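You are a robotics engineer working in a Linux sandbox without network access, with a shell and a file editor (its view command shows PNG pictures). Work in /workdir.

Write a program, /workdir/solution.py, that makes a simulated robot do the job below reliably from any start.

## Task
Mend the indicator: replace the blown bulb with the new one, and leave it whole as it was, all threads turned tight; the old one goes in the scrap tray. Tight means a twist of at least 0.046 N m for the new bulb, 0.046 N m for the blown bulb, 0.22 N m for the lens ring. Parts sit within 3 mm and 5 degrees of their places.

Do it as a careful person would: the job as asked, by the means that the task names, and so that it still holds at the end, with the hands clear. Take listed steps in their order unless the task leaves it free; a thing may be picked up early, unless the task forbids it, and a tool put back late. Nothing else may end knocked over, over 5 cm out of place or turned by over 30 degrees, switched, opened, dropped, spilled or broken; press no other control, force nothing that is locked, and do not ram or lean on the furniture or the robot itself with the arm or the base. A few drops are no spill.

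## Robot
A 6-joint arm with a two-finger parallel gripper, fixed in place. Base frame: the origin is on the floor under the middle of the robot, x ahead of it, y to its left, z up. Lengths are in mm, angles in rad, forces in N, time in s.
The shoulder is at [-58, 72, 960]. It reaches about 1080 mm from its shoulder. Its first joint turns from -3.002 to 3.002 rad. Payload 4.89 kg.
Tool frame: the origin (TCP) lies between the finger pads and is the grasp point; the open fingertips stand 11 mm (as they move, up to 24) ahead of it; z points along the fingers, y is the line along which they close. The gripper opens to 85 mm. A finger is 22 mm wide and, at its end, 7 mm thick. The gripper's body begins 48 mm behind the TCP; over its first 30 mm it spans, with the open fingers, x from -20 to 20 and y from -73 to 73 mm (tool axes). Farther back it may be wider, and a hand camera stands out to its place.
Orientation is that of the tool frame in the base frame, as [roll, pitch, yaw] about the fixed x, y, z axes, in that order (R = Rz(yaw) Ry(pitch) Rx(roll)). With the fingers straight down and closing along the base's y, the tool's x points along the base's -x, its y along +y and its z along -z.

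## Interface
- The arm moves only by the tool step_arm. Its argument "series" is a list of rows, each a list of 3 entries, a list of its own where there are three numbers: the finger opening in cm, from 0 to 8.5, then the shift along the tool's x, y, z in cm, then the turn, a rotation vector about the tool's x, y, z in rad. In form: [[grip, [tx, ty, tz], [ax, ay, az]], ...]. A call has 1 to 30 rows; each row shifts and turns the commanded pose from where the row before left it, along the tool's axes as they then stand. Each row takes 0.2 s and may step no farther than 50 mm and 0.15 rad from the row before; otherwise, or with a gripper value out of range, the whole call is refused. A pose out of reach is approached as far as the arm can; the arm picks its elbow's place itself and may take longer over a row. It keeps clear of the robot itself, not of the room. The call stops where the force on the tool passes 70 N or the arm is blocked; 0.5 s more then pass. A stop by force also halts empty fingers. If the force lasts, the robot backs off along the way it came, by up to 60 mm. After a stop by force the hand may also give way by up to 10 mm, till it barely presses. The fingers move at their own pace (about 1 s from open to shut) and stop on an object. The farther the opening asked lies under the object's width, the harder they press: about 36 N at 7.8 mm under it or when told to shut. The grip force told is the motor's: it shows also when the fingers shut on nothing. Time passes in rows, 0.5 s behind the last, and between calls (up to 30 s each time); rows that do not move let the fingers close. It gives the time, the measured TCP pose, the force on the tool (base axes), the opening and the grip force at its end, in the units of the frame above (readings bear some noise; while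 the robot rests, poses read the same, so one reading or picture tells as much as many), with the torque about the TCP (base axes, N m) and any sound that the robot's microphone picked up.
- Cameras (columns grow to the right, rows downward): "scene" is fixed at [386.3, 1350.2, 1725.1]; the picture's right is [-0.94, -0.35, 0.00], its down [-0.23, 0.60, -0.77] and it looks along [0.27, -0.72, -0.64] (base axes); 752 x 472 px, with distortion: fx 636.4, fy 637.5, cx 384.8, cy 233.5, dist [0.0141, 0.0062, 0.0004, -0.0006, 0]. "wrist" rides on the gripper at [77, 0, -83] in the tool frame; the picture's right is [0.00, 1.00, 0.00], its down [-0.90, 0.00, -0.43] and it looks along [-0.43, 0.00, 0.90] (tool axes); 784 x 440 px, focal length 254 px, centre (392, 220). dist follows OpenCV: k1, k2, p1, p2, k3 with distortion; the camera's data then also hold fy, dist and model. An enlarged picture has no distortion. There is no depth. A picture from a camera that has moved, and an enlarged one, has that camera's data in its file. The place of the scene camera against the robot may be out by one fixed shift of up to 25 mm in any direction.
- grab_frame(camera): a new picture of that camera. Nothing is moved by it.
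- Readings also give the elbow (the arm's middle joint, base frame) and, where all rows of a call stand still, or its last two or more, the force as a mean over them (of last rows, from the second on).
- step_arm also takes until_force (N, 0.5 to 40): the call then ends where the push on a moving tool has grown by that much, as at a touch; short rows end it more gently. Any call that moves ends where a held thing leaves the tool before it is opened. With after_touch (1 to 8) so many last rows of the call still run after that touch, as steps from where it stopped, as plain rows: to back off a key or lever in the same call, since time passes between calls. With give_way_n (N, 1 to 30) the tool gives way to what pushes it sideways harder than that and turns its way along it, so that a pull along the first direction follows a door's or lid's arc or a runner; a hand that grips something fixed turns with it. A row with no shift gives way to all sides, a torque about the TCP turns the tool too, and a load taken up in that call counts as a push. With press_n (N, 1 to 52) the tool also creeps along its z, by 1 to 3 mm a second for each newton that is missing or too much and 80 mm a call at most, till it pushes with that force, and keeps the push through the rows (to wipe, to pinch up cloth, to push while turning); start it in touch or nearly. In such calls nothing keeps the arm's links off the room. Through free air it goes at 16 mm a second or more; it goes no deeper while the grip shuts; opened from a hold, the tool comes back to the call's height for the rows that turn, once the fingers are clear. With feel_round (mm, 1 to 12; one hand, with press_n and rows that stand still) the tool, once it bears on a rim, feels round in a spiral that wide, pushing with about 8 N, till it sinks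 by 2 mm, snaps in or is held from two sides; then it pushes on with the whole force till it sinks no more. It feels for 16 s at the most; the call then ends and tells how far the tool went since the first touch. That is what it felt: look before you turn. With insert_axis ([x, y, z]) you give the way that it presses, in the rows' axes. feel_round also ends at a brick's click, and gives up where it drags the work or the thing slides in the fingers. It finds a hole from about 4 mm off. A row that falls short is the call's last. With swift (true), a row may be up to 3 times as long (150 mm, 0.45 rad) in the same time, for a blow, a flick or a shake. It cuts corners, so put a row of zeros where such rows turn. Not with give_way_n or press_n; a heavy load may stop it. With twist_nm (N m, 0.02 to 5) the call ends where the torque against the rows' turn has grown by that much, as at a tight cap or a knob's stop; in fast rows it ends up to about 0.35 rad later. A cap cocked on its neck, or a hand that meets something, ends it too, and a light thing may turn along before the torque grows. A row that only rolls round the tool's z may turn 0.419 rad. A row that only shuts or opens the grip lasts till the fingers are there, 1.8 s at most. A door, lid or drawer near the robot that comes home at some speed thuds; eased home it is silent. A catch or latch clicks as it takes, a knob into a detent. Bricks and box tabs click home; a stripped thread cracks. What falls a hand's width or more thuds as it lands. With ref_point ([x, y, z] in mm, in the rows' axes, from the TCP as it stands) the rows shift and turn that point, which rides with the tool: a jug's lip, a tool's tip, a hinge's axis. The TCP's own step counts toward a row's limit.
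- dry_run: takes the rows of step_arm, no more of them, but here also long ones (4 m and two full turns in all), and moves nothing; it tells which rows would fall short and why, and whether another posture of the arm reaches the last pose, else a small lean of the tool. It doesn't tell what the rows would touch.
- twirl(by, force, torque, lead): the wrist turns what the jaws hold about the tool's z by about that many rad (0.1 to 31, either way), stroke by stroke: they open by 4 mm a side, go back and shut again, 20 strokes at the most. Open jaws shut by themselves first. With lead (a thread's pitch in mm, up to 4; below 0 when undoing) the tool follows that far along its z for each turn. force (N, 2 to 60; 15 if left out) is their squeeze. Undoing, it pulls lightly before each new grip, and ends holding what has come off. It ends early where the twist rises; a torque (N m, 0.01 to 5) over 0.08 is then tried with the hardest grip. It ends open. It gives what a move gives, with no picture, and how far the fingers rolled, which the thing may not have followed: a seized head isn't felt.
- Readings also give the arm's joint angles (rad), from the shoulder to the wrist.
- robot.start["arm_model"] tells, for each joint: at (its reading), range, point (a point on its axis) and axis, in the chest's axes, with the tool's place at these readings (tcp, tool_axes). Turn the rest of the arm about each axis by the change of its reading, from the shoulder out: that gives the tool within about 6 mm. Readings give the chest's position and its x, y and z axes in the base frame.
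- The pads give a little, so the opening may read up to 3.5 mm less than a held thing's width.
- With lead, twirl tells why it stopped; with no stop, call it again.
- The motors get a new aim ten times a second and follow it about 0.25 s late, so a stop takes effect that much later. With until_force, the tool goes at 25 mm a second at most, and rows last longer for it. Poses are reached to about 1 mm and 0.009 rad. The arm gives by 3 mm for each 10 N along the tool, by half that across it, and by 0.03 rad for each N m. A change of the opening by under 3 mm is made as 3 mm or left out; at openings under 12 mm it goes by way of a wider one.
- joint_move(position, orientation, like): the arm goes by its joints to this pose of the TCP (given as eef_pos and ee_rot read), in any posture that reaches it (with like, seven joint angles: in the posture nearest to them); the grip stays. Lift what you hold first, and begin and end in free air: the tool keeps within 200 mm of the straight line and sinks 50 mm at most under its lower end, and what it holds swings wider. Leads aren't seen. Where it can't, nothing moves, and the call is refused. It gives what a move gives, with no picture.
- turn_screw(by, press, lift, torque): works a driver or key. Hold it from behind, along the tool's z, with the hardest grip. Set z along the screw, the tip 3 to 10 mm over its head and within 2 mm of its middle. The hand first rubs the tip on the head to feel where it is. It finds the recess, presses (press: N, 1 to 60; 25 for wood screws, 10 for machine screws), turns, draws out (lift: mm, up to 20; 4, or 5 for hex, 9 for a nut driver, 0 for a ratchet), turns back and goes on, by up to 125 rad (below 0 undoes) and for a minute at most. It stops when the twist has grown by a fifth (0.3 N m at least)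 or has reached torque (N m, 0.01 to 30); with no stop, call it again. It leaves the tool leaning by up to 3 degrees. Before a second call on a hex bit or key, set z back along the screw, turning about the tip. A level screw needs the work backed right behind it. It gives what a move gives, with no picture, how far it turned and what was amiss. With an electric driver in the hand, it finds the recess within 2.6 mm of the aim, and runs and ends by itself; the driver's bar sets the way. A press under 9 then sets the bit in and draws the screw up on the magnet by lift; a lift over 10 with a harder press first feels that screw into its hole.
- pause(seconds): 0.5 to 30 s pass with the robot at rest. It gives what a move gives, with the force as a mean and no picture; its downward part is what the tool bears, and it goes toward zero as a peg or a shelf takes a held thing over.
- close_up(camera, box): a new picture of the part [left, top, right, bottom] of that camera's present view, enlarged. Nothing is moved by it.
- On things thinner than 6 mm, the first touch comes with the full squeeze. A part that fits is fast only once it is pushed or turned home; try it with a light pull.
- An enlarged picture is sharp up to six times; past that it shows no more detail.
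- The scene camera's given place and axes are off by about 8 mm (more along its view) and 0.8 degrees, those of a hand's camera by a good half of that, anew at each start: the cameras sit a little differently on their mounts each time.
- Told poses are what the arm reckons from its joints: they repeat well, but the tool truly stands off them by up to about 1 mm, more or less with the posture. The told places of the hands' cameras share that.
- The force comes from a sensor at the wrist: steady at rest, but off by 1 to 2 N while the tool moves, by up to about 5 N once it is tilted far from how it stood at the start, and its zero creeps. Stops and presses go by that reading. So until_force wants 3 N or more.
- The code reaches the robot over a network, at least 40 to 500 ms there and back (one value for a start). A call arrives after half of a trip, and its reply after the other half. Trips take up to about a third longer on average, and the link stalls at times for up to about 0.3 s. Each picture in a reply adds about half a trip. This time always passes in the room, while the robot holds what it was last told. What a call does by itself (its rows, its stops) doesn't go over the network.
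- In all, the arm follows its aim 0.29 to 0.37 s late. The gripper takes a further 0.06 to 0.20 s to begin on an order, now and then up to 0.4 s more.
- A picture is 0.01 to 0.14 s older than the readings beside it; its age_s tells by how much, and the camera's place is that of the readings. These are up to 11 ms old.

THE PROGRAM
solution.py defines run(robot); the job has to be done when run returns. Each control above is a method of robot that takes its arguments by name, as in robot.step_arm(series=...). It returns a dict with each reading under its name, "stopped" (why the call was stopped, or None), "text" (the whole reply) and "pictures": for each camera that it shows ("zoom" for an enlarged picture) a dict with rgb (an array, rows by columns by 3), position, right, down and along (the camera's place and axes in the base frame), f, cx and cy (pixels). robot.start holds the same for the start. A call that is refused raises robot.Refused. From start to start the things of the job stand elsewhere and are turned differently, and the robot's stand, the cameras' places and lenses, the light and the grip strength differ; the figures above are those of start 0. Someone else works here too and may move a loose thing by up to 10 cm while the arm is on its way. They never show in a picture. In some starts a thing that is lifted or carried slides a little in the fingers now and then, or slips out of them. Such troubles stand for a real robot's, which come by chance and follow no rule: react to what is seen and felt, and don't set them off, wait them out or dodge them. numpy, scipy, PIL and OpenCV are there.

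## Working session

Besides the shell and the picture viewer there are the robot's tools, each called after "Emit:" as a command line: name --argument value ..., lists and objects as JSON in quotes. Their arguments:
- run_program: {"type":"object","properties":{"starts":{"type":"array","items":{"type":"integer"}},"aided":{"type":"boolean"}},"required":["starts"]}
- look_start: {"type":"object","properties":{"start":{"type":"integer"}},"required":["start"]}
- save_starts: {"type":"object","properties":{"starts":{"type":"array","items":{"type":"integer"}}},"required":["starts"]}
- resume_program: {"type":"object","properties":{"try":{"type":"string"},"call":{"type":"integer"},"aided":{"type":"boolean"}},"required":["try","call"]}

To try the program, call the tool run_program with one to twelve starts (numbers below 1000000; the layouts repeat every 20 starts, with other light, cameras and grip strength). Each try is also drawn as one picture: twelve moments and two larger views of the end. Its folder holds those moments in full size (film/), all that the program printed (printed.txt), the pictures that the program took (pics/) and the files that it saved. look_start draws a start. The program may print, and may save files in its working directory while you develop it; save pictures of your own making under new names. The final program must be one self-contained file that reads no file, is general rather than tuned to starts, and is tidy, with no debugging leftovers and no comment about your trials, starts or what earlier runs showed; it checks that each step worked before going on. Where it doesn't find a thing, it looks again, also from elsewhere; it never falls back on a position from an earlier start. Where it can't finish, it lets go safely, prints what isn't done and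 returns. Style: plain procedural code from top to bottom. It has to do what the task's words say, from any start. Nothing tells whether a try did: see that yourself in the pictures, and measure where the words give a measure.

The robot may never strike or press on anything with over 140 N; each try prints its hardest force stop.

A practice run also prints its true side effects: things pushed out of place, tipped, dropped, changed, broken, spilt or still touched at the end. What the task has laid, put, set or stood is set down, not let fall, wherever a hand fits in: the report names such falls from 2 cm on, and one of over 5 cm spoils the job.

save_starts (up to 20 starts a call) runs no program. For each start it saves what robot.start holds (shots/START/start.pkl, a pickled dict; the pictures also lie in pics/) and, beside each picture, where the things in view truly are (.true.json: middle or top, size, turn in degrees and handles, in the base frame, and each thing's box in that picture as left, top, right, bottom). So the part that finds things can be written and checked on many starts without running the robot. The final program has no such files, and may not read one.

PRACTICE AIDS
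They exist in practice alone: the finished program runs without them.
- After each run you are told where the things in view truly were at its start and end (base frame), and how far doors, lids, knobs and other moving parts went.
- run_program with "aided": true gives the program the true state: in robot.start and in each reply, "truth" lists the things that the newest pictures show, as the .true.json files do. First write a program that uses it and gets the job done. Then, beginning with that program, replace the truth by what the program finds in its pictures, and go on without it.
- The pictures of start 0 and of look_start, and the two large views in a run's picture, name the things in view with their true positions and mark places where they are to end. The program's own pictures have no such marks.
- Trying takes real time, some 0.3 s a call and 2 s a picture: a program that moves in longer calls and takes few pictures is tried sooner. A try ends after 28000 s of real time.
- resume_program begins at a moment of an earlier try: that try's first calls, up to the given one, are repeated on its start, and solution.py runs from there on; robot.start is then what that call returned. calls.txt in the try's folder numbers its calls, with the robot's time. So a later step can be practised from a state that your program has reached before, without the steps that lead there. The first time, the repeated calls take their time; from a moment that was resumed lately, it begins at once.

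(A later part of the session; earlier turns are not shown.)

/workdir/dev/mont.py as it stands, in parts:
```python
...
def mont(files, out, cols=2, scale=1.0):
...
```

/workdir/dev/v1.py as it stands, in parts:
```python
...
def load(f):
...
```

```bash
cd /workdir; cat dev/p2_see.py; cat dev/lib0.py; cat dev/mont.py; cat dev/t5.py
```

```text
# ---------------------------------------------------------------- pictures

def as_view(picture, place=None):
    """A picture with its camera, and the shades in which the things of the job stand out."""
    r, g, b = cv2.split(cv2.GaussianBlur(picture["rgb"].astype(np.float32), (0, 0), 0.8))
    top = np.maximum(np.maximum(r, g), b) + 10
    mat = (np.minimum(g, b) - r) / top
    shade = dict(mat=mat, bare=-mat, pale=r / 150, brass=(np.minimum(r, g) - b) / top,
                 orange=(r - b) / top, red=(r - g) / top, light=np.log(np.minimum(r, b) + 10))
    place = picture["position"] if place is None else place
    axes = np.column_stack([picture[name] for name in ("right", "down", "along")])
    return SimpleNamespace(shade=shade, place=np.array(place), axes=axes, f=picture["f"],
                           centre=np.array([picture["cx"], picture["cy"]]) - 0.5)


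def mounted(view, mount):
    """The view with the shift and turn of the camera on its mount taken into account."""
    return SimpleNamespace(**dict(vars(view), place=view.place + view.axes @ mount[:3],
                                  axes=view.axes @ turn(mount[3:] / 1000)))


def project(view, points):
    seen = (np.asarray(points) - view.place) @ view.axes
    return view.f * seen[..., :2] / np.maximum(seen[..., 2:], 1) + view.centre


def on_level(view, pixel, height):
    """Where a pixel's ray meets the plane at a height over the bench."""
    ray = view.axes @ np.append((pixel - view.centre) / view.f, 1)
    return view.place + ray * (bench.z + height - view.place[2]) / min(ray[2], -1e-3)


def sample(view, shade, pixels):
    """A shade at pixels; NaN outside the picture."""
    grid = np.asarray(pixels, np.float32).reshape(len(pixels), -1, 2)
    values = cv2.remap(view.shade[shade], grid, None, cv2.INTER_LINEAR, borderValue=np.nan)
    return values.reshape(np.shape(pixels)[:-1])


def square(middle, half, step):
    """A level grid of points; x grows along its rows."""
    line = np.arange(-half, half + step / 2, step)
    return middle + np.stack(np.broadcast_arrays(line[None], line[:, None], 0.0), -1)


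def snap(point=None, zoom=1):
    """A picture of the hand's camera, enlarged around a point if asked."""
    if zoom == 1:
        picture = hand.robot.grab_frame(camera="wrist")["pictures"]["wrist"]
    else:
        seen = (hand.axes.T @ (point - hand.place) - CAMERA) @ hand.camera_axes
        half = hand.camera_centre / zoom
        middle = hand.camera_centre + hand.camera_f * seen[:2] / seen[2]
        middle = np.clip(middle, half, 2 * hand.camera_centre - half)
        box = [int(round(edge)) for edge in (*(middle - half), *(middle + half))]
        picture = hand.robot.close_up(camera="wrist", box=box)["pictures"]["zoom"]
    return mounted(as_view(picture, hand.place + hand.axes @ CAMERA), hand.mount)


def look_at(point, roll=0.0, height=115.0, zoom=2, lean=0.0):
    """Takes a picture of a point, with the TCP at a height over it."""
    for lean in np.arange(lean, 0.9, 0.05):
        axes = facing(point, roll, lean)
        place = point - axes[:, 2] * height / np.cos(lean)
        if reachable(place, axes):
            break
    else:
        raise Trouble("a place to look from is out of reach")
    hand.opening = 85.0
    rise(min(115, place[2] - bench.z))
    travel(place, axes)
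    return snap(point, zoom)


def blobs(view, mask, height, least, most):
    """The patches of a mask whose size (mm², seen squarely) fits, as (middle, size, pixels)."""
    count, labels, stats, middles = cv2.connectedComponentsWithStats(mask.astype(np.uint8))
    found = []
    for i in 1 + np.flatnonzero(stats[1:, cv2.CC_STAT_AREA] >= 8):
        middle = on_level(view, middles[i], height)
        offset = middle - view.place
        depth = offset @ view.axes[:, 2]
        size = stats[i, cv2.CC_STAT_AREA] * (depth / view.f) ** 2 * depth / np.linalg.norm(offset)
        if least < size < most and apart(middle, hand.shoulder) < 1150:
            found.append((middle, size, np.argwhere(labels == i)[:, ::-1]))
    return found


def is_orange(view):
    return (view.shade["orange"] > 0.5) & (view.shade["brass"] > 0.13) & (view.shade["red"] > 0.33)


def is_brass(view):
    return (view.shade["brass"] > 0.3) & (view.shade["red"] < 0.33)


def is_red(view):
    return (view.shade["red"] > 0.35) & (view.shade["brass"] < 0.1)


def mat_around(view, point, radius):
    """The share of a circle on the bench that shows bare mat."""
    circle = [over(point, 0) + radius * level(a) for a in np.arange(0, 2 * np.pi, 0.1)]
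    return float(np.mean(sample(view, "mat", project(view, circle)) > 0.2))


def find_round(view, shade, middle, half, radii, step):
    """The best match to a flat ring that is strong in a shade, within a level square.

    radii: of its hole, of its rim, and up to which its surroundings count.
    """
    hole, rim, outer = radii
    distance = np.linalg.norm(square(np.zeros(3), outer, step), axis=-1)
    pattern = np.clip(np.minimum(distance - hole, rim - distance) / (3 * step) + 0.5, 0, 1)
    grid = square(middle, half + outer, step)
    image = sample(view, shade, project(view, grid))
    image = np.nan_to_num(image, nan=float(np.median(view.shade[shade][::8, ::8])))
    match = cv2.matchTemplate(image, pattern.astype(np.float32), cv2.TM_CCOEFF_NORMED,
                              mask=(distance < outer).astype(np.float32))
    match[~(np.abs(match) <= 1)] = 0
    row, column = np.unravel_index(match.argmax(), match.shape)
    return grid[row + len(distance) // 2, column + len(distance) // 2], float(match.max())


def silhouette(view, part, foot, axis):
    """Piece by piece: its shade, its visible outline (from the foot), the pixels and their normals."""
    around = np.array([level(a) for a in np.linspace(0, 2 * np.pi, 60, endpoint=False)])
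    hulls = []
    for shade, profile in part.outline:
        points = np.concatenate([r * around + s * UP for s, r in profile]) @ frame(axis).T
        pixels = project(view, foot + points).astype(np.float32)
        corners = cv2.convexHull(pixels, returnPoints=False).ravel()
        corners = np.append(corners, corners[0])
        hulls.append((shade, points[corners], pixels[corners], len(profile) > 1))
    pieces = []
    for shade, points, hull, _ in hulls:
        run = np.append(0, np.cumsum(np.linalg.norm(np.diff(hull, axis=0), axis=1)))
        even = np.linspace(0, run[-1], 64, endpoint=False)
        points = np.column_stack([np.interp(even, run, values) for values in points.T])
        pixels = project(view, foot + points)
        normals = unit(np.roll(pixels, -1, 0) - np.roll(pixels, 1, 0))[:, ::-1] * [1, -1]
        covers = [other for _, _, other, solid in hulls if solid and other is not hull]
        shown = [all(cv2.pointPolygonTest(c, tuple(p), True) < -1 for c in covers) for p in pixels]
        if any(shown):
            pieces.append((shade, points[shown], pixels[shown], normals[shown]))
    return pieces


def fit(views, part, foot, axis, spans=(5, 3, 1.5, 0.8, 0.8)):
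    """Draws a part's outline onto the edges in the views. Gives its pose and the share that agrees."""
    for span in spans:
        edges, total = [], 1
        for view in views:
            scale = view.f / np.linalg.norm(foot - view.place)
            steps = np.arange(-span * scale - 2, span * scale + 2.1, 0.5)
            for shade, points, pixels, normals in silhouette(view, part, foot, axis):
                values = sample(view, shade, pixels[:, None] + steps[:, None] * normals[:, None])
                drop = np.nan_to_num(values[:, :-4] - values[:, 4:])
                best = (drop * np.exp(-0.5 * (steps[2:-2] / span / scale) ** 2)).argmax(1)
                clear = drop[np.arange(len(best)), best] > 0.08
                found = pixels + steps[2:-2][best, None] * normals
                edges.append((view, points[clear], found[clear], normals[clear] / scale))
                total += len(best)
        across = frame(axis)[:, :2] / 30

        def misses(change):
            tipped = turn(across @ change[3:]).T
            return np.concatenate([((project(view, foot + change[:3] + points @ tipped) - found) * normals).sum(1)
                                   for view, points, found, normals in edges] + [0.05 * change])

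        result = least_squares(misses, np.zeros(5), loss="cauchy", f_scale=span / 4, max_nfev=10)
        foot, axis = foot + result.x[:3], turn(across @ result.x[3:]) @ axis
    return SimpleNamespace(foot=foot, axis=axis, share=(np.abs(result.fun[:-5]) < 0.6).sum() / total)


# ---------------------------------------------------------------- finding the indicator

def spot_indicator(view):
    """The orange lens that has mat all round its plate; those drawn on the card have not."""
    lenses = [middle for middle, _, _ in blobs(view, is_orange(view), 65, 700, 3500)
              if apart(middle, hand.shoulder) < 950 and mat_around(view, middle, 125) > 0.5]
    return max(lenses, key=lambda middle: mat_around(view, middle, 125), default=None)


def spot_plate(view):
    """The rough middle and heading of the plate, from the lens and the label beside it."""
    lens = spot_indicator(view)
    if lens is None:
        return None
    labels = [blob for blob in blobs(view, is_brass(view), LABEL[2], 300, 1500) if apart(blob[0], lens) < 75]
    if not labels:
        return None
    middle, _, pixels = max(labels, key=lambda blob: blob[1])
    spread = np.cov(np.array([on_level(view, pixel, LABEL[2])[:2] for pixel in pixels]).T)
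    back = np.append(np.linalg.eigh(spread)[1][:, 0], 0)
    back *= np.sign(back @ (lens - middle))
    return over(middle - LABEL[0] * back, 0), np.arctan2(back[1], back[0])


def calibrate(views, middle, heading):
    """Solves for the camera's mount and the plate's pose from the screws. None if they disagree."""
    def screws(guess):
        return guess[6:9] + SCREWS @ turn(guess[9] * UP).T

    def misses(guess):
        true_views = [mounted(view, guess[:6]) for view in views]
        return np.concatenate([project(true_views[k], screws(guess)[i]) - pixel for k, i, pixel in seen]
                              + [guess[:6] / 30])

    guess = np.r_[np.zeros(6), middle, heading]
    for half, step in ((16, 0.3), (4, 0.2), (1.5, 0.1)):
        seen = []
        for k, view in enumerate(views):
            view = mounted(view, guess[:6])
            for i, screw in enumerate(screws(guess)):
                found, match = find_round(view, "light", screw, half, (2.1, 9, 3.3), step)
                if match > 0.8:
                    seen.append((k, i, project(view, found)))
        if len(seen) < 3 * len(views):
            return None
        result = least_squares(misses, guess, loss="soft_l1", f_scale=0.7)
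        guess = result.x
    return guess if np.percentile(np.abs(result.fun), 90) < 1.5 else None


def find_indicator(scene):
    """Finds the indicator and the bench's height, and learns how the hand's camera sits."""
    rough = spot_indicator(scene)
    places = [] if rough is None else [rough]
    places += [hand.shoulder + 600 * level(heading) for heading in (0.5, 1.1, -0.1, 1.7, -0.7)]
    for attempt, place in enumerate(places):
        rise(310)
        view = look_at(over(place, 0), height=310, zoom=1)
        lens = spot_indicator(view)
        if lens is None:
            continue
        plate = spot_plate(look_at(over(lens, 20), 0.3 - 0.2 * attempt, height=170))
        if plate is None:
            continue
        views = [look_at(over(plate[0], 20), roll + 0.1 * attempt, height, lean=lean) for roll, height, lean in
                 ((1.8, 125, 0), (0.3, 110, 0.4), (0.2, 170, 0), (-1.3, 125, 0), (-2.6, 115, 0.5))]
        solved = calibrate(views, *plate)
        if solved is not None:
            hand.mount = solved[:6]
            bench.z, bench.middle, bench.axes = solved[8], solved[6:9], turn(solved[9] * UP)
            return
    raise Trouble("the indicator was not found")


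def begin(robot):
    start = robot.start
    hand.robot, hand.opening, hand.mount = robot, 85.0, np.zeros(6)
    note(start)
    hand.aim, hand.aim_axes = hand.place, hand.axes
    hand.shoulder = np.array(start["chest position"]) + start["arm_model"]["point"][0]
    wrist = as_view(start["pictures"]["wrist"])
    hand.camera_axes, hand.camera_f, hand.camera_centre = hand.axes.T @ wrist.axes, wrist.f, wrist.centre + 0.5
    bench.z = USUAL_BENCH


import numpy as np, cv2, pickle
from scipy.spatial.transform import Rotation as Rot
np.set_printoptions(precision=2, suppress=True, linewidth=150)
class S: pass
def init(robot):
    S.robot = robot; note(robot.start if "eef_pos" in robot.start else robot.pause(seconds=0.5)); S.grip = min(85, S.r["width"]); S.cp, S.cR = S.p, S.R
def note(r, tag=None):
    if 'eef_pos' in r:
        S.p = np.array(r['eef_pos'], float); S.R = Rot.from_euler('xyz', r['ee_rot']).as_matrix(); S.r = r
    if tag: print('--', tag, '|', ' ; '.join(l for l in r['text'].split('\n') if not l.startswith(('chest','elbow','joint'))))
    return r
def down(yaw, tilt=0.0):
    return (Rot.from_euler('z', yaw) * Rot.from_euler('y', np.pi + tilt)).as_matrix()
def rows_to(p0, R0, p1, R1, grip, step=40., turn=0.14):
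    rv = Rot.from_matrix(R0.T @ R1).as_rotvec()
    n = max(1, int(np.ceil(max(np.linalg.norm(p1 - p0) / step, np.linalg.norm(rv) / turn))))
    rows = []
    for i in range(n):
        Ri = R0 @ Rot.from_rotvec(rv * i / n).as_matrix()
        rows.append([grip / 10, (Ri.T @ (p1 - p0) / n / 10).tolist(), (rv / n).tolist()])
    return rows
def go(p, R=None, grip=None, step=40., turn=0.14, tag=None, still=0, **kw):
    if grip is not None: S.grip = grip
    R = S.cR if R is None else R
    rows = rows_to(S.cp, S.cR, np.array(p, float), R, S.grip, step, turn) + [[S.grip/10,[0,0,0],[0,0,0]]]*still
    for i in range(0, len(rows), 30):
        r = note(S.robot.step_arm(series=rows[i:i + 30], **kw), tag)
        if r['stopped']: break
    S.cp, S.cR = (S.p, S.R) if r['stopped'] else (np.array(p, float), R)
    return r
def jaws(w, tag=None, n=1):
    S.grip = w
    return note(S.robot.step_arm(series=[[w / 10, [0, 0, 0], [0, 0, 0]]]*n), tag)
def truth(r, name):
    for t in r.get('truth', []):
        if t['name'] == name and 'centre' in t: return t
def proj(pic, P):
    d = np.array(P, float) - pic['position']
    z = d @ pic['along']
    return np.array([pic['cx'] + pic['f'] * (d @ pic['right']) / z, pic['cy'] + pic['f'] * (d @ pic['down']) / z])
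def zoom(P, k=4):
    pic = dict(position=S.p + S.R @ [77, 0, -83], right=S.R @ [0, 1, 0], down=S.R @ [-.903, 0, -.43], along=S.R @ [-.43, 0, .903], f=254.5, cx=392, cy=220)
    u, v = proj(pic, P); w, h = 392 / k, 220 / k
    u = np.clip(u, w, 784 - w); v = np.clip(v, h, 440 - h)
    return S.robot.close_up(camera='wrist', box=[int(u - w), int(v - h), int(u + w), int(v + h)])
def T(*names):
    r = S.robot.grab_frame(camera='wrist')
    for t in r['truth']:
        if t['name'] in names and 'centre' in t: print('   T', t['name'], t['centre'], t['yaw'], t['tilt'], t['foot_top_z'])
    return r
def fine(p, R, n=4, tol=0.3, verbose=False):
    for i in range(n):
        e = np.array(p) - S.p; er = Rot.from_matrix(S.R.T @ R).as_rotvec()
        if verbose: print('   err', e, er * 1000)
        if np.linalg.norm(e) < tol and np.linalg.norm(er) < 0.003: break
        go(p, R)
def short(r, tag=''):
    print(tag, 'p', S.p, 'yaw %.2f' % r['ee_rot'][2], 'F', r.get('mean force', r['ft_force']), 'Tz', r['torque'][2], 'w', r['width'], r['gripper_force'], r['stopped'] or '', [l for l in r['text'].split('\n') if l.startswith(('sound', 'heard', 'fingers', 'twist', 'felt'))])
import sys, cv2, numpy as np
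def mont(files, out, cols=2, scale=1.0):
    ims = []
    for f in files:
        im = cv2.imread(f) if isinstance(f, str) else f
        im = cv2.resize(im, (int(784*scale), int(784*scale*im.shape[0]/im.shape[1])), interpolation=cv2.INTER_AREA)
        if isinstance(f, str): cv2.putText(im, f.split('/')[-1], (4, 14), 0, 0.45, (0, 255, 255), 1)
        ims.append(im)
    h = max(i.shape[0] for i in ims)
    ims = [cv2.copyMakeBorder(i, 0, h - i.shape[0], 0, 0, 0) for i in ims]
    while len(ims) % cols: ims.append(np.zeros_like(ims[0]))
    cv2.imwrite(out, np.vstack([np.hstack(ims[i:i + cols]) for i in range(0, len(ims), cols)]))
if __name__ == '__main__':
    mont(sys.argv[4:], sys.argv[1], int(sys.argv[2]), float(sys.argv[3]))
from sol import *
import pickle, glob, json
np.set_printoptions(precision=2, suppress=True, linewidth=150)
out = []
for i in range(40):
    s = pickle.load(open(f'shots/{i}/start.pkl', 'rb')); begin(SimpleNamespace(start=s))
    c = [t['centre'] for t in json.load(open(f'shots/{i}/pics/000_scene.true.json'))['things'] if t['name'] == 'lens ring']
    v = as_view(s['pictures']['scene']); p = spot_indicator(v)
    out.append(None if p is None or not c else round(apart(p, np.array(c[0]))))
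    assert abs(posture(hand.place, hand.axes)[1] - s['joint angles'][6]) < .02
print(out)
for f in sorted(glob.glob('data/a_*.pkl')):
    d = pickle.load(open(f, 'rb')); V = [as_view(v['pic'], v['p'] + v['R'] @ CAMERA) for v in d['views']]
    pl = spot_plate(V[2]); sol = calibrate(V[1:6], *pl) if pl else None
    print(f, round(apart(spot_indicator(V[0]), d['c'])), pl and ((pl[0] - d['c'])[:2], round(pl[1], 2)), sol is not None and sol[6:9] - [*d['c'][:2], 740])
```

```bash
cd /workdir; ls runs | tail -30; ls data; for f in dev/t3.py dev/t4.py dev/e8.py; do echo "## $f"; cat $f; done; python3 -c "
import json
d=json.load(open('shots/0/pics/000_scene.true.json'))
for t in d['things']: print(t)
"; nproc
```

```text
002_start0
003_start0
004_start0
005_start0
006_start0
007_start0
009_start1
010_start7
011_start0
011_start1
011_start12
011_start13
011_start16
011_start17
011_start18
011_start3
011_start5
011_start6
011_start7
011_start9
012_start0
012_start12
012_start3
012_start7
a_0.pkl
a_1.pkl
a_12.pkl
a_13.pkl
a_16.pkl
a_17.pkl
a_18.pkl
a_3.pkl
a_5.pkl
a_6.pkl
a_7.pkl
a_9.pkl
all.pkl
## dev/t3.py
from t1 import *
L = np.array([[-45, -55, 16.6], [-45, 55, 16.6], [45, -55, 16.6], [45, 55, 16.6], [0, -39, 24.6], [0, 39, 24.6]])
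grip = {'0': (.32, -.57), '12': (0, .75), '3': (.4, -.32), '7': (-.22, .36)}
for f in sorted(glob.glob('data/a_*.pkl')):
    n = f[7:-4]
    d = pickle.load(open(f, 'rb')); c = d['c'].copy(); c[2] = 740
    yaw = np.radians([t['yaw'] for t in d['truth'] if t['name'] == 'lens ring'][0] + 90)
    V = [v for v in d['views'] if v['name'] == 'cal']; pics = [v['pic'] for v in V]
    Ms = [v['R'].T @ np.column_stack([v['pic'][a] for a in ('right', 'down', 'along')]) for v in V]
    if n == '0': print(np.mean(Ms, 0).round(4).tolist(), np.std(Ms, 0).max() * 1000, [(v['pic']['position'] - v['p'] - v['R'] @ [77, 0, -83]).round(1).tolist() for v in d['views']])
    for v in V: v['pic']['position'] = v['p'] + v['R'] @ [77, 0, -83]
    def pts(x): return x[6:9] + L @ Rot.from_euler('z', x[9]).as_matrix().T
    x = np.r_[np.zeros(6), c, yaw]
    for half in (9, 3, 1.5):
        obs = [(k, i) + screw(p, pts(x)[i], half, x[:6]) for k, p in enumerate(pics) for i in range(6)]
        obs = [o for o in obs if o[3] > .8]
        fun = lambda x: np.concatenate([project(pics[k], pts(x)[i], x[:6]) - uv for k, i, uv, s in obs] + [x[:6] / 30])
        x = least_squares(fun, x, loss='soft_l1', f_scale=.7).x
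    print(n, 'rms %.2f' % fun(x)[:-6].std(), x[:6], x[6:9] - c, grip.get(n, ''))
## dev/t4.py
from v1 import *
from mont import mont
D = pickle.load(open('data/all.pkl', 'rb'))
cap = [(0, 7.5), (16, 7.5)]
S = np.array([16, 20, 24, 28, 32, 35, 38, 41, 44, 46, 47.3, 48]); Rr = np.array([8.3, 9.7, 11, 12, 12.5, 12.4, 11.8, 10.5, 8.2, 5.8, 3.3, .5])
ims = []
for it in range(4):
    pieces = [('brass', cap), ('pale', list(zip(S, Rr)))]; pts = []
    for n, d in D.items():
        V = d['V'][6:]
        for v in V: v.shade = shades(v.rgb)
        if it == 0:
            m = (V[1].shade['brass'] > .3).astype(np.uint8); k, lab, st, ce = cv2.connectedComponentsWithStats(m)
            i = min((i for i in range(1, k) if st[i, 4] > 200), key=lambda i: np.hypot(*(ce[i] - [392, 220])))
            c = on_plane(V[1], ce[i], 750); a = unit(np.r_[(d['b'] - c)[:2], 0]); d['pose'] = (d['b'] - 24 * a, a)
        o, a, q, found = fit(V, pieces, *d['pose']); d['pose'] = o, a
        if it == 3: print(n, o + 24 * a - d['b'], 'rise %.1f head %.0f q %.2f' % (np.degrees(np.arcsin(a[2])), np.degrees(np.arctan2(a[1], a[0])), q))
        for v, P, e, nn, px in found:
            s = P @ a; res = ((e - project(v, o + P)) * nn).sum(1) / px
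            pts += list(zip(s, np.linalg.norm(P - s[:, None] * a, axis=1), res))
    pts = np.array(pts)
    print('cap side', np.median(pts[(pts[:, 0] > 2) & (pts[:, 0] < 14), 2]).round(2), 'end', np.median(pts[(pts[:, 0] < .1), 2]).round(2))
    g = pts[pts[:, 1] > 0]; g = g[(g[:, 0] > 15.9) & (np.abs(g[:, 1] - 7.5) > .02)]
    res = np.array([np.median(g[np.abs(g[:, 0] - s) < 1.2, 2]) for s in S]); res = np.nan_to_num(res)
    t = unit(np.column_stack([np.gradient(S), np.gradient(Rr)])); S = S - res * t[:, 1]; Rr = Rr + res * t[:, 0]
    print(res); print(S, Rr)
for n in ('0', '6', '9', '12', '3', '5'):
    d = D[n]; v = d['V'][7]; im = v.rgb[:, :, ::-1].copy()
    for sh, P, q, nn in outline(v, pieces, *d['pose']):
        for p in q: cv2.circle(im, tuple(np.round(p).astype(int).tolist()), 1, (0, 0, 255), -1)
    ims.append(im[110:330, 270:520])
mont(ims, 'pics/a.png', 3, 0.6)
## dev/e8.py
def run(robot):
    init(robot)
    c = np.array(truth(robot.start, 'lens ring')['centre'])
    a = np.arctan2(c[1], c[0] - 60)
    go([c[0], c[1], 900], down(0)); go([c[0], c[1], 799], down(0), grip=72)
    for yaw in (0, np.pi / 2, -np.pi / 2):
        go([c[0], c[1], 799], down(yaw), grip=70, still=3)
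        f0 = np.array(S.r['mean force']); p0 = S.p
        jaws(50); r = jaws(50, n=4)
        y = S.R[:, 1]; y = y * np.sign(y.sum())
        print('axis', y.round()[:2], 'before %.2f' % ((p0 - c) @ y), 'after %.2f' % ((S.p - c) @ y), 'F %.2f' % ((r['mean force'] - f0) @ y), r['width'], r['gripper_force'])
        jaws(70)
{'name': 'indicator lens', 'centre': [700.0, 450.0, 802.0], 'size': [50.0, 50.0, 41.0], 'yaw': -90.0, 'tilt': 0, 'foot_top_z': [782.0, 823.0], 'box': [375, 260, 396, 282]}
{'name': 'new bulb', 'centre': [746.0, 626.0, 751.0], 'size': [25.0, 25.0, 48.0], 'yaw': 100.0, 'tilt': 81, 'foot_top_z': [732.0, 769.0], 'box': [322, 331, 342, 353]}
{'name': 'lens ring', 'centre': [700.0, 450.0, 787.0], 'size': [60.0, 60.0, 16.0], 'yaw': -90.0, 'tilt': 0, 'foot_top_z': [779.0, 795.0], 'box': [372, 268, 399, 290]}
{'name': 'scrap tray', 'top': [720.0, 210.0, 744.0], 'size': [120.0, 90.0], 'yaw': -90.0}
2
```

View /workdir/start0/pics/000_scene.png

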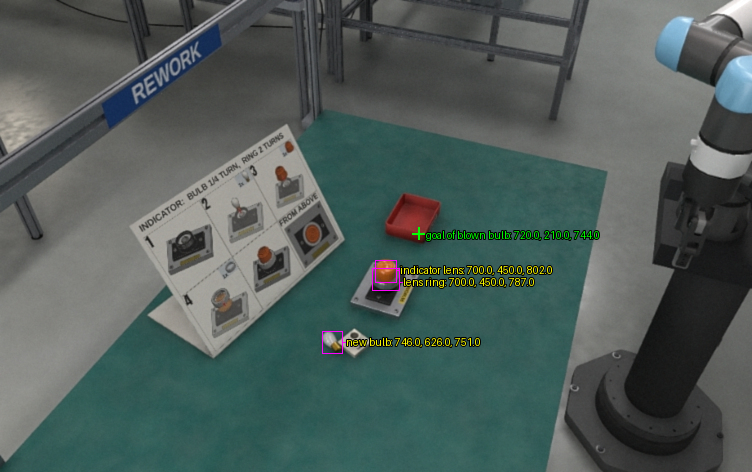

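```bash
cd /workdir; ls runs/004_start0/pics runs/005_start0/pics runs/006_start0/pics runs/007_start0/pics runs/009_start1/pics runs/010_start7/pics | grep -v json | tr '\n' ' '; cat > dev/m1.py <<'E'
import pickle, glob
from mont import mont
ims=[]
for n in (0,6,9,12,17,5):
    d=pickle.load(open(f'data/a_{n}.pkl','rb'))
    ims.append(d['views'][0]['pic']['rgb'][:,:,::-1].copy())
    print(n,d['views'][0]['p'], [v['name'] for v in d['views']])
mont(ims,'pics/a.png',2,1.0)
E
python3 dev/m1.py
```

```text
runs/004_start0/pics: 000_scene.png 000_wrist.png 007_wrist.png 010_wrist.png 013_wrist.png 016_wrist.png 019_wrist.png 021_wrist.png 022_zoom.png 029_wrist.png 030_zoom.png 033_zoom.png 038_wrist.png 039_zoom.png 046_zoom.png 048_wrist.png 049_zoom.png  runs/005_start0/pics: 050_zoom.png 053_zoom.png 056_wrist.png 058_wrist.png 060_wrist.png 062_wrist.png 064_wrist.png 067_wrist.png 069_wrist.png 071_zoom.png 074_zoom.png 079_wrist.png 080_zoom.png 084_zoom.png 086_zoom.png  runs/006_start0/pics: 087_zoom.png 118_wrist.png 130_wrist.png 134_wrist.png 138_wrist.png 143_wrist.png 147_wrist.png 151_wrist.png 156_wrist.png 160_wrist.png  runs/007_start0/pics: 176_wrist.png 182_wrist.png 193_wrist.png 195_wrist.png 198_wrist.png 200_wrist.png 203_wrist.png 209_wrist.png 213_wrist.png 218_wrist.png 222_wrist.png  runs/009_start1/pics: 000_scene.png 000_wrist.png 002_zoom.png 005_zoom.png 007_zoom.png  runs/010_start7/pics: 000_scene.png 000_wrist.png 002_zoom.png 005_zoom.png 007_zoom.png 0 [ 629.7  449.7 1049.8] ['over', 'cal', 'cal', 'cal', 'cal', 'cal', 'bulb', 'bulb', 'bulb']
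6 [ 679.3  450.9 1049.2] ['over', 'cal', 'cal', 'cal', 'cal', 'cal', 'bulb', 'bulb', 'bulb']
9 [ 529.4  349.6 1049.9] ['over', 'cal', 'cal', 'cal', 'cal', 'cal', 'bulb', 'bulb', 'bulb']
12 [ 579.   350.2 1050.6] ['over', 'cal', 'cal', 'cal', 'cal', 'cal', 'bulb', 'bulb', 'bulb']
17 [ 578.9  350.2 1050.2] ['over', 'cal', 'cal', 'cal', 'cal', 'cal', 'bulb', 'bulb', 'bulb']
5 [ 250.4  679.3 1050.2] ['over', 'cal', 'cal', 'cal', 'cal', 'cal', 'bulb', 'bulb', 'bulb']
```

View /workdir/pics/a.png

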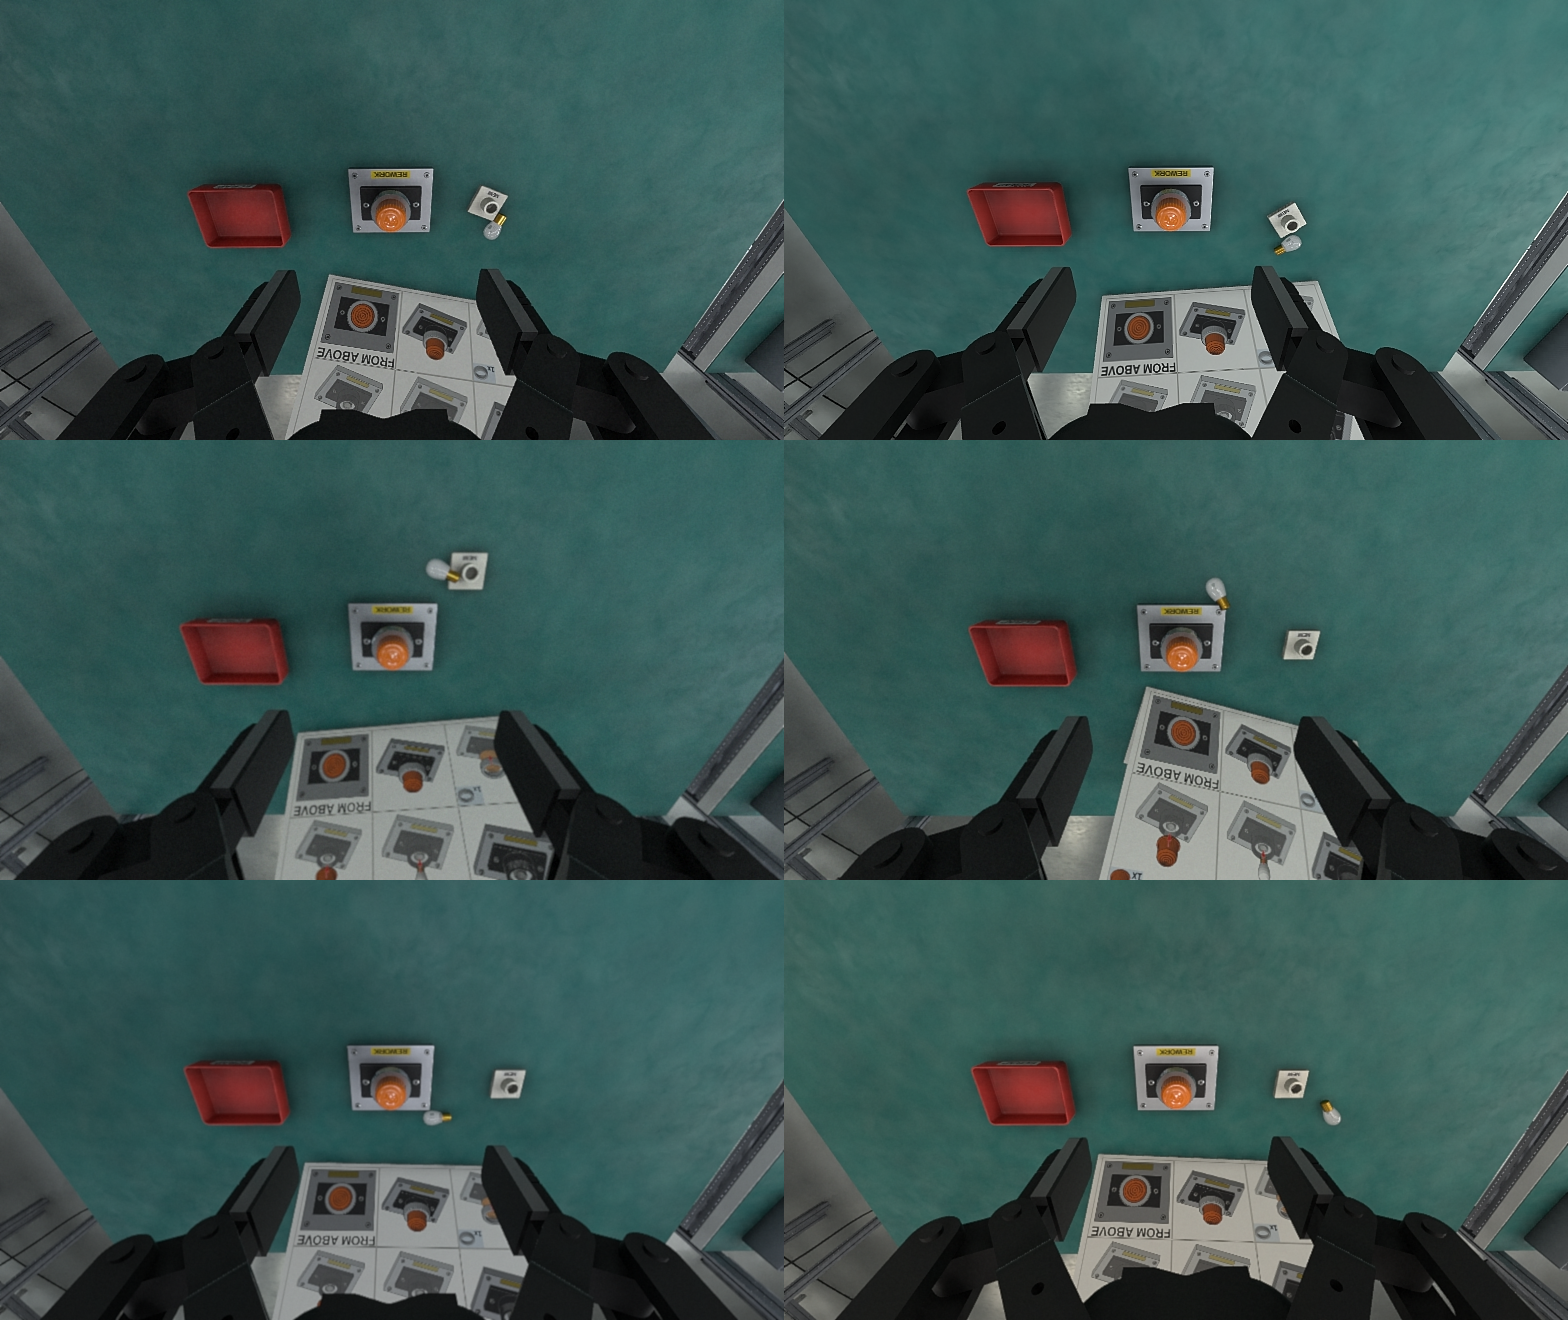

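```bash
cd /workdir; python3 dev/mont.py pics/a.png 3 0.66 runs/004_start0/pics/022_zoom.png runs/004_start0/pics/030_zoom.png runs/004_start0/pics/033_zoom.png runs/004_start0/pics/039_zoom.png runs/004_start0/pics/046_zoom.png runs/004_start0/pics/049_zoom.png runs/005_start0/pics/050_zoom.png runs/005_start0/pics/053_zoom.png runs/005_start0/pics/071_zoom.png runs/005_start0/pics/074_zoom.png runs/005_start0/pics/080_zoom.png runs/005_start0/pics/084_zoom.png runs/005_start0/pics/086_zoom.png runs/006_start0/pics/087_zoom.png runs/006_start0/pics/160_wrist.png
```

```text
(no output)
```

View /workdir/pics/a.png

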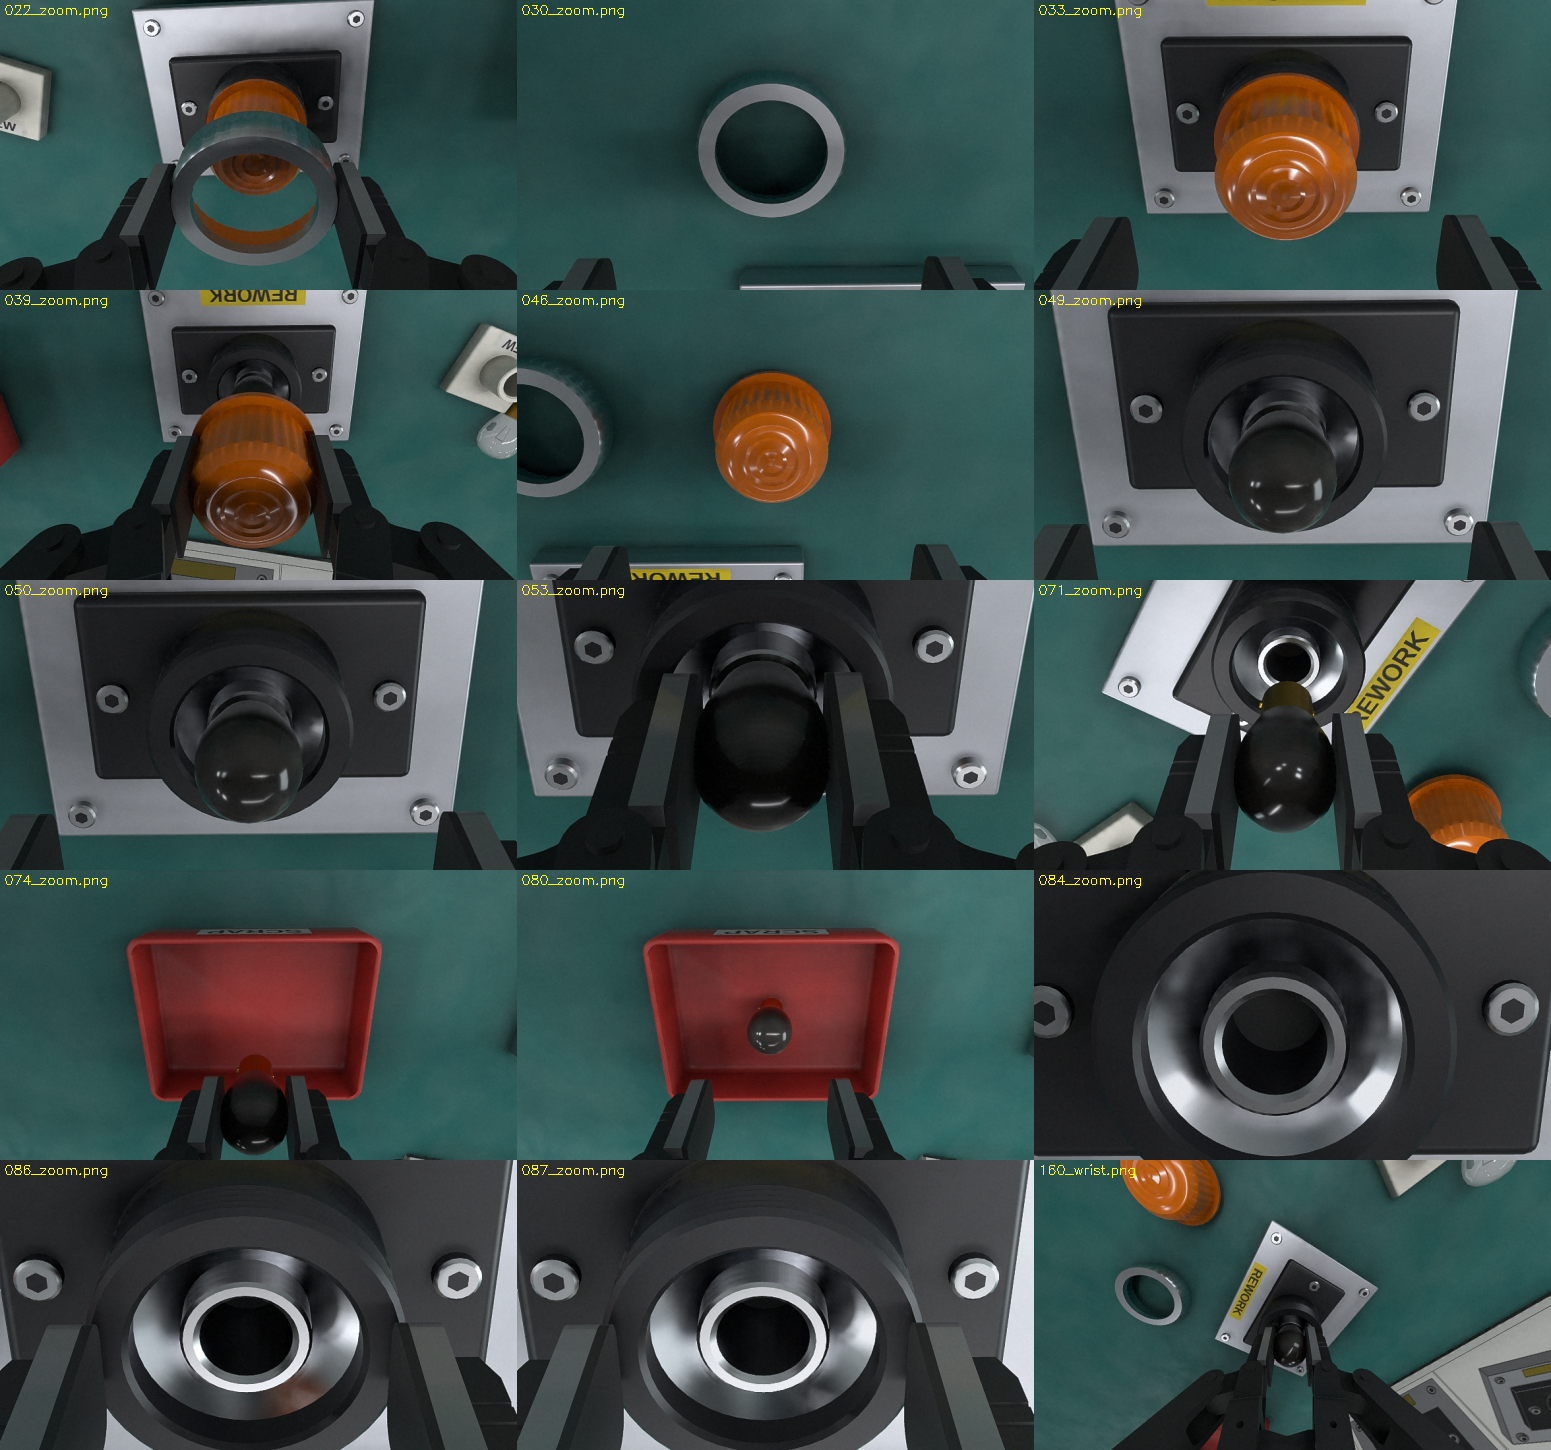

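```bash
cd /workdir; for f in dev/e5.py dev/e6.py; do echo "## $f"; cat $f; done; cut -c1-230 runs/007_start0/printed.txt | head -70
```

```text
## dev/e5.py
def run(robot):
    init(robot)
    jaws(50)
    go([700, 450, 870]); go([580, 500, 870], down(0), grip=62); go([580, 500, 773], step=25)
    short(jaws(37), 'lens')
    go([580, 500, 865]); go([700, 450, 865]); go([700, 450, 820], step=20, still=2); print(S.p)
    short(go([700, 450, 810], step=2, until_force=3), 'lens down')
    jaws(62); go([700, 450, 870])
    T('indicator lens', 'lens ring')
    go([579, 401, 870], grip=78); go([579, 401, 762], step=25)
    short(jaws(53), 'ring')
    go([579, 401, 850]); go([700, 450, 850], down(2.5)); T('indicator lens', 'lens ring')
    for z in (830, 815, 810, 808, 806, 805, 804, 803, 802):
        r = go([700, 450, z], still=3, step=8); short(r, 'in')
        if r['ft_force'][2] > 6: break
    T('indicator lens', 'lens ring')
    for i in range(3):
        r = note(robot.step_arm(series=[[5.3, [0, 0, 0.0127], [0, 0, 0.4]]] * 4 + [[5.3, [0,0,0], [0,0,0]]] * 3)); short(r, 'turn')
        T('indicator lens', 'lens ring')
    r = note(robot.twirl(by=12, lead=2, torque=0.3), 'twirl')
    T('indicator lens', 'lens ring')
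    print(r['joint angles'])
    r = note(robot.step_arm(series=[[7.0, [0, 0, 0], [0, 0, -0.4]]] * 2 + [[7.0, [0,0,0], [0,0,0]]] * 3)); short(r, 'back')
    short(jaws(52), 'ring')
    for i in range(14):
        r = note(robot.step_arm(series=[[5.2, [0, 0, 0], [0, 0, 0.03]]] + [[5.2, [0,0,0], [0,0,0]]] * 3)); short(r, 'turn')
        if i % 3 == 2: T('lens ring')
## dev/e6.py
def run(robot):
    init(robot)
    sc = robot.start['pictures']['scene']
    p = np.array([520, 330, 900.])
    v = p + [0, 0, 80] - sc['position']; v /= np.linalg.norm(v)
    # tool z perpendicular to the view
    h = np.cross(v, [0, 0, 1]); h /= np.linalg.norm(h)
    z = np.cross(v, h); z *= -np.sign(z[2])
    for k, (x, g) in enumerate(((-h if h[0] > 0 else h, 36), (v * -1, 36), (v * -1, 85))):
        R = np.column_stack([x, np.cross(z, x), z])
        go(p, R, grip=g, still=3)
        u, w = proj(sc, S.p - 75 * z)
        r = robot.close_up(camera='scene', box=[int(u - 150), int(max(0, w - 95)), int(u + 150), int(w + 95)])
        pic = r['pictures']['zoom']; im = pic['rgb'][:, :, ::-1].copy()
        im = (255 * (im / 255.) ** 0.55).astype(np.uint8)
        ax = 0 if k == 0 else 1
        for a in range(-120, 121, 20):
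            for b in range(-180, 41, 20):
                q = np.zeros(3); q[ax] = a; q[2] = b
                cv2.circle(im, tuple(int(round(c)) for c in proj(pic, S.p + S.R @ q)), 3 if a == 0 or b == 0 else 1, (0, 0, 255) if a >= 0 else (0, 255, 255), -1)
        cv2.imwrite(f'hand{k}.png', im)
        print(S.p, S.r['ee_rot'], S.r['joint angles'])
lens p [580.4 500.5 773.6] yaw 3.14 F [0.38, 0.29, 0.33] Tz 0.03 w 42.7 21.0  []
[699.8 450.2 820.9]
lens down p [700.1 450.1 815.8] yaw 3.14 F [0.5, -0.1, 0.1] Tz 0.02 w 42.7 20.6 stopped in row 5: the force on the tool changed by as much as was asked; the commanded pose now lies on the row's line, as far along as the tool got [
   T indicator lens [700.0, 451.0, 802.0] -90.0 0 [782.0, 823.0]
   T lens ring [579.0, 401.0, 748.0] -152.0 0 [740.0, 756.0]
ring p [579.2 400.8 762.1] yaw 3.14 F [0.54, 0.29, 0.28] Tz 0.0 w 59.3 21.3  []
   T indicator lens [700.0, 451.0, 802.0] -90.0 0 [782.0, 823.0]
   T lens ring [700.0, 451.0, 836.0] -9.0 0 [828.0, 844.0]
in p [700.2 450.2 829.6] yaw -0.65 F [0.37, 0.02, -0.32] Tz 0.02 w 59.3 21.4  []
in p [700.1 450.3 815. ] yaw -0.65 F [0.42, 0.09, -0.2] Tz 0.01 w 59.3 21.3  []
in p [700.4 450.4 809.8] yaw -0.65 F [0.62, 0.15, -0.47] Tz 0.0 w 59.3 21.2  []
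in p [700.5 450.  808.2] yaw -0.65 F [0.71, -1.44, 0.92] Tz 0.01 w 59.3 20.8  []
in p [700.2 449.8 806.2] yaw -0.65 F [0.44, -1.31, -0.11] Tz 0.02 w 59.3 20.8  []
in p [700.  449.3 804.9] yaw -0.65 F [0.7, -2.41, 0.08] Tz 0.02 w 59.3 21.4  []
in p [700.1 449.3 804.9] yaw -0.65 F [0.67, -3.02, 1.85] Tz 0.01 w 59.3 21.6  []
in p [700.1 449.3 804.9] yaw -0.65 F [0.24, -3.14, 3.9] Tz 0.01 w 59.3 20.8  []
in p [700.1 449.3 804.9] yaw -0.65 F [-0.22, -3.43, 5.93] Tz 0.0 w 59.3 21.2  []
   T indicator lens [700.0, 451.0, 802.0] -90.0 0 [782.0, 823.0]
   T lens ring [700.0, 450.0, 791.0] -9.0 0 [783.0, 799.0]
turn p [700.  449.2 804.5] yaw -2.24 F [-0.83, -3.97, 5.37] Tz 0.04 w 59.3 21.4  []
   T indicator lens [700.0, 451.0, 802.0] -90.0 0 [782.0, 823.0]
   T lens ring [700.0, 450.0, 790.0] -100.0 0 [782.0, 798.0]
turn p [700.  449.5 804. ] yaw 2.44 F [-0.49, -3.59, 5.52] Tz 0.04 w 59.3 21.3  []
   T indicator lens [700.0, 451.0, 802.0] -90.0 0 [782.0, 823.0]
   T lens ring [700.0, 450.0, 790.0] 168.0 0 [782.0, 798.0]
turn p [700.2 449.6 803.4] yaw 0.84 F [-0.24, -3.66, 5.74] Tz 0.06 w 59.3 21.4  []
   T indicator lens [700.0, 451.0, 802.0] -90.0 0 [782.0, 823.0]
   T lens ring [700.0, 450.0, 789.0] 76.0 0 [781.0, 797.0]
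-- twirl | t: 392.3 ; eef_pos: [700.1, 449.3, 801.4] ; ee_rot: [3.133, -0.014, -2.864] ; ft_force: [0.5, 0.4, -0.4] ; mean force: [0.48, 0.36, -0.27] ; torque: [-0.04, 0.1, 0.01] ; width: 73.2 ; gripper_force: 0.0 ; fingers rolled
   T indicator lens [700.0, 451.0, 802.0] -90.0 0 [782.0, 823.0]
   T lens ring [700.0, 450.0, 787.0] -16.0 0 [779.0, 795.0]
[0.436, 0.881, 0.0, 1.183, 2.051, 1.559, 0.159]
back p [700.1 449.2 801.2] yaw -2.07 F [0.51, 0.31, 0.21] Tz -0.02 w 70.3 0.1  []
ring p [700.1 449.1 801.3] yaw -2.06 F [0.57, 0.17, 0.46] Tz 0.22 w 59.3 27.7  []
turn p [700.2 449.3 801.2] yaw -2.08 F [0.86, 0.05, 0.43] Tz 0.6 w 59.3 28.4  []
turn p [700.2 449.3 801.1] yaw -2.11 F [0.48, 0.31, 0.19] Tz 0.48 w 59.5 28.5  []
turn p [700.2 449.4 801. ] yaw -2.14 F [0.64, 0.09, 0.14] Tz 0.51 w 59.5 28.3  []
   T lens ring [700.0, 450.0, 787.0] -16.0 0 [779.0, 795.0]
turn p [700.2 449.5 800.9] yaw -2.17 F [0.65, 0.03, 0.0] Tz 0.54 w 59.5 28.7  []
turn p [700.4 449.6 801. ] yaw -2.21 F [0.73, 0.54, 0.04] Tz 0.24 w 59.5 28.5  []
turn p [700.4 449.6 801.1] yaw -2.23 F [0.63, 0.26, 0.0] Tz 0.41 w 59.5 28.7  []
   T lens ring [700.0, 450.0, 787.0] -16.0 0 [779.0, 795.0]
turn p [700.4 449.6 801.3] yaw -2.26 F [0.29, 0.12, -0.1] Tz 0.39 w 59.5 28.1  []
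turn p [700.5 449.8 801.5] yaw -2.29 F [3.05, 1.23, -0.2] Tz 0.29 w 59.3 27.7  []
turn p [700.6 449.8 801.6] yaw -2.32 F [3.44, 1.6, -0.25] Tz 0.43 w 59.3 27.4  []
   T lens ring [700.0, 450.0, 787.0] -16.0 0 [779.0, 795.0]
turn p [700.2 449.4 801.8] yaw -2.35 F [2.82, -0.02, -0.04] Tz 0.48 w 59.3 27.4  []
turn p [700.5 449.7 801.8] yaw -2.38 F [1.92, 0.94, 0.08] Tz 0.43 w 59.3 27.3  []
turn p [700.3 449.4 801.8] yaw -2.41 F [3.15, 1.01, 0.04] Tz 0.47 w 59.3 28.4  []
   T lens ring [700.0, 450.0, 787.0] -16.0 0 [779.0, 795.0]
turn p [700.2 449.3 801.7] yaw -2.44 F [0.71, -0.07, 0.07] Tz 0.18 w 59.5 27.9  []
turn p [700.1 449.3 801.6] yaw -2.47 F [0.74, -0.05, 0.09] Tz 0.38 w 59.5 28.3  []
```

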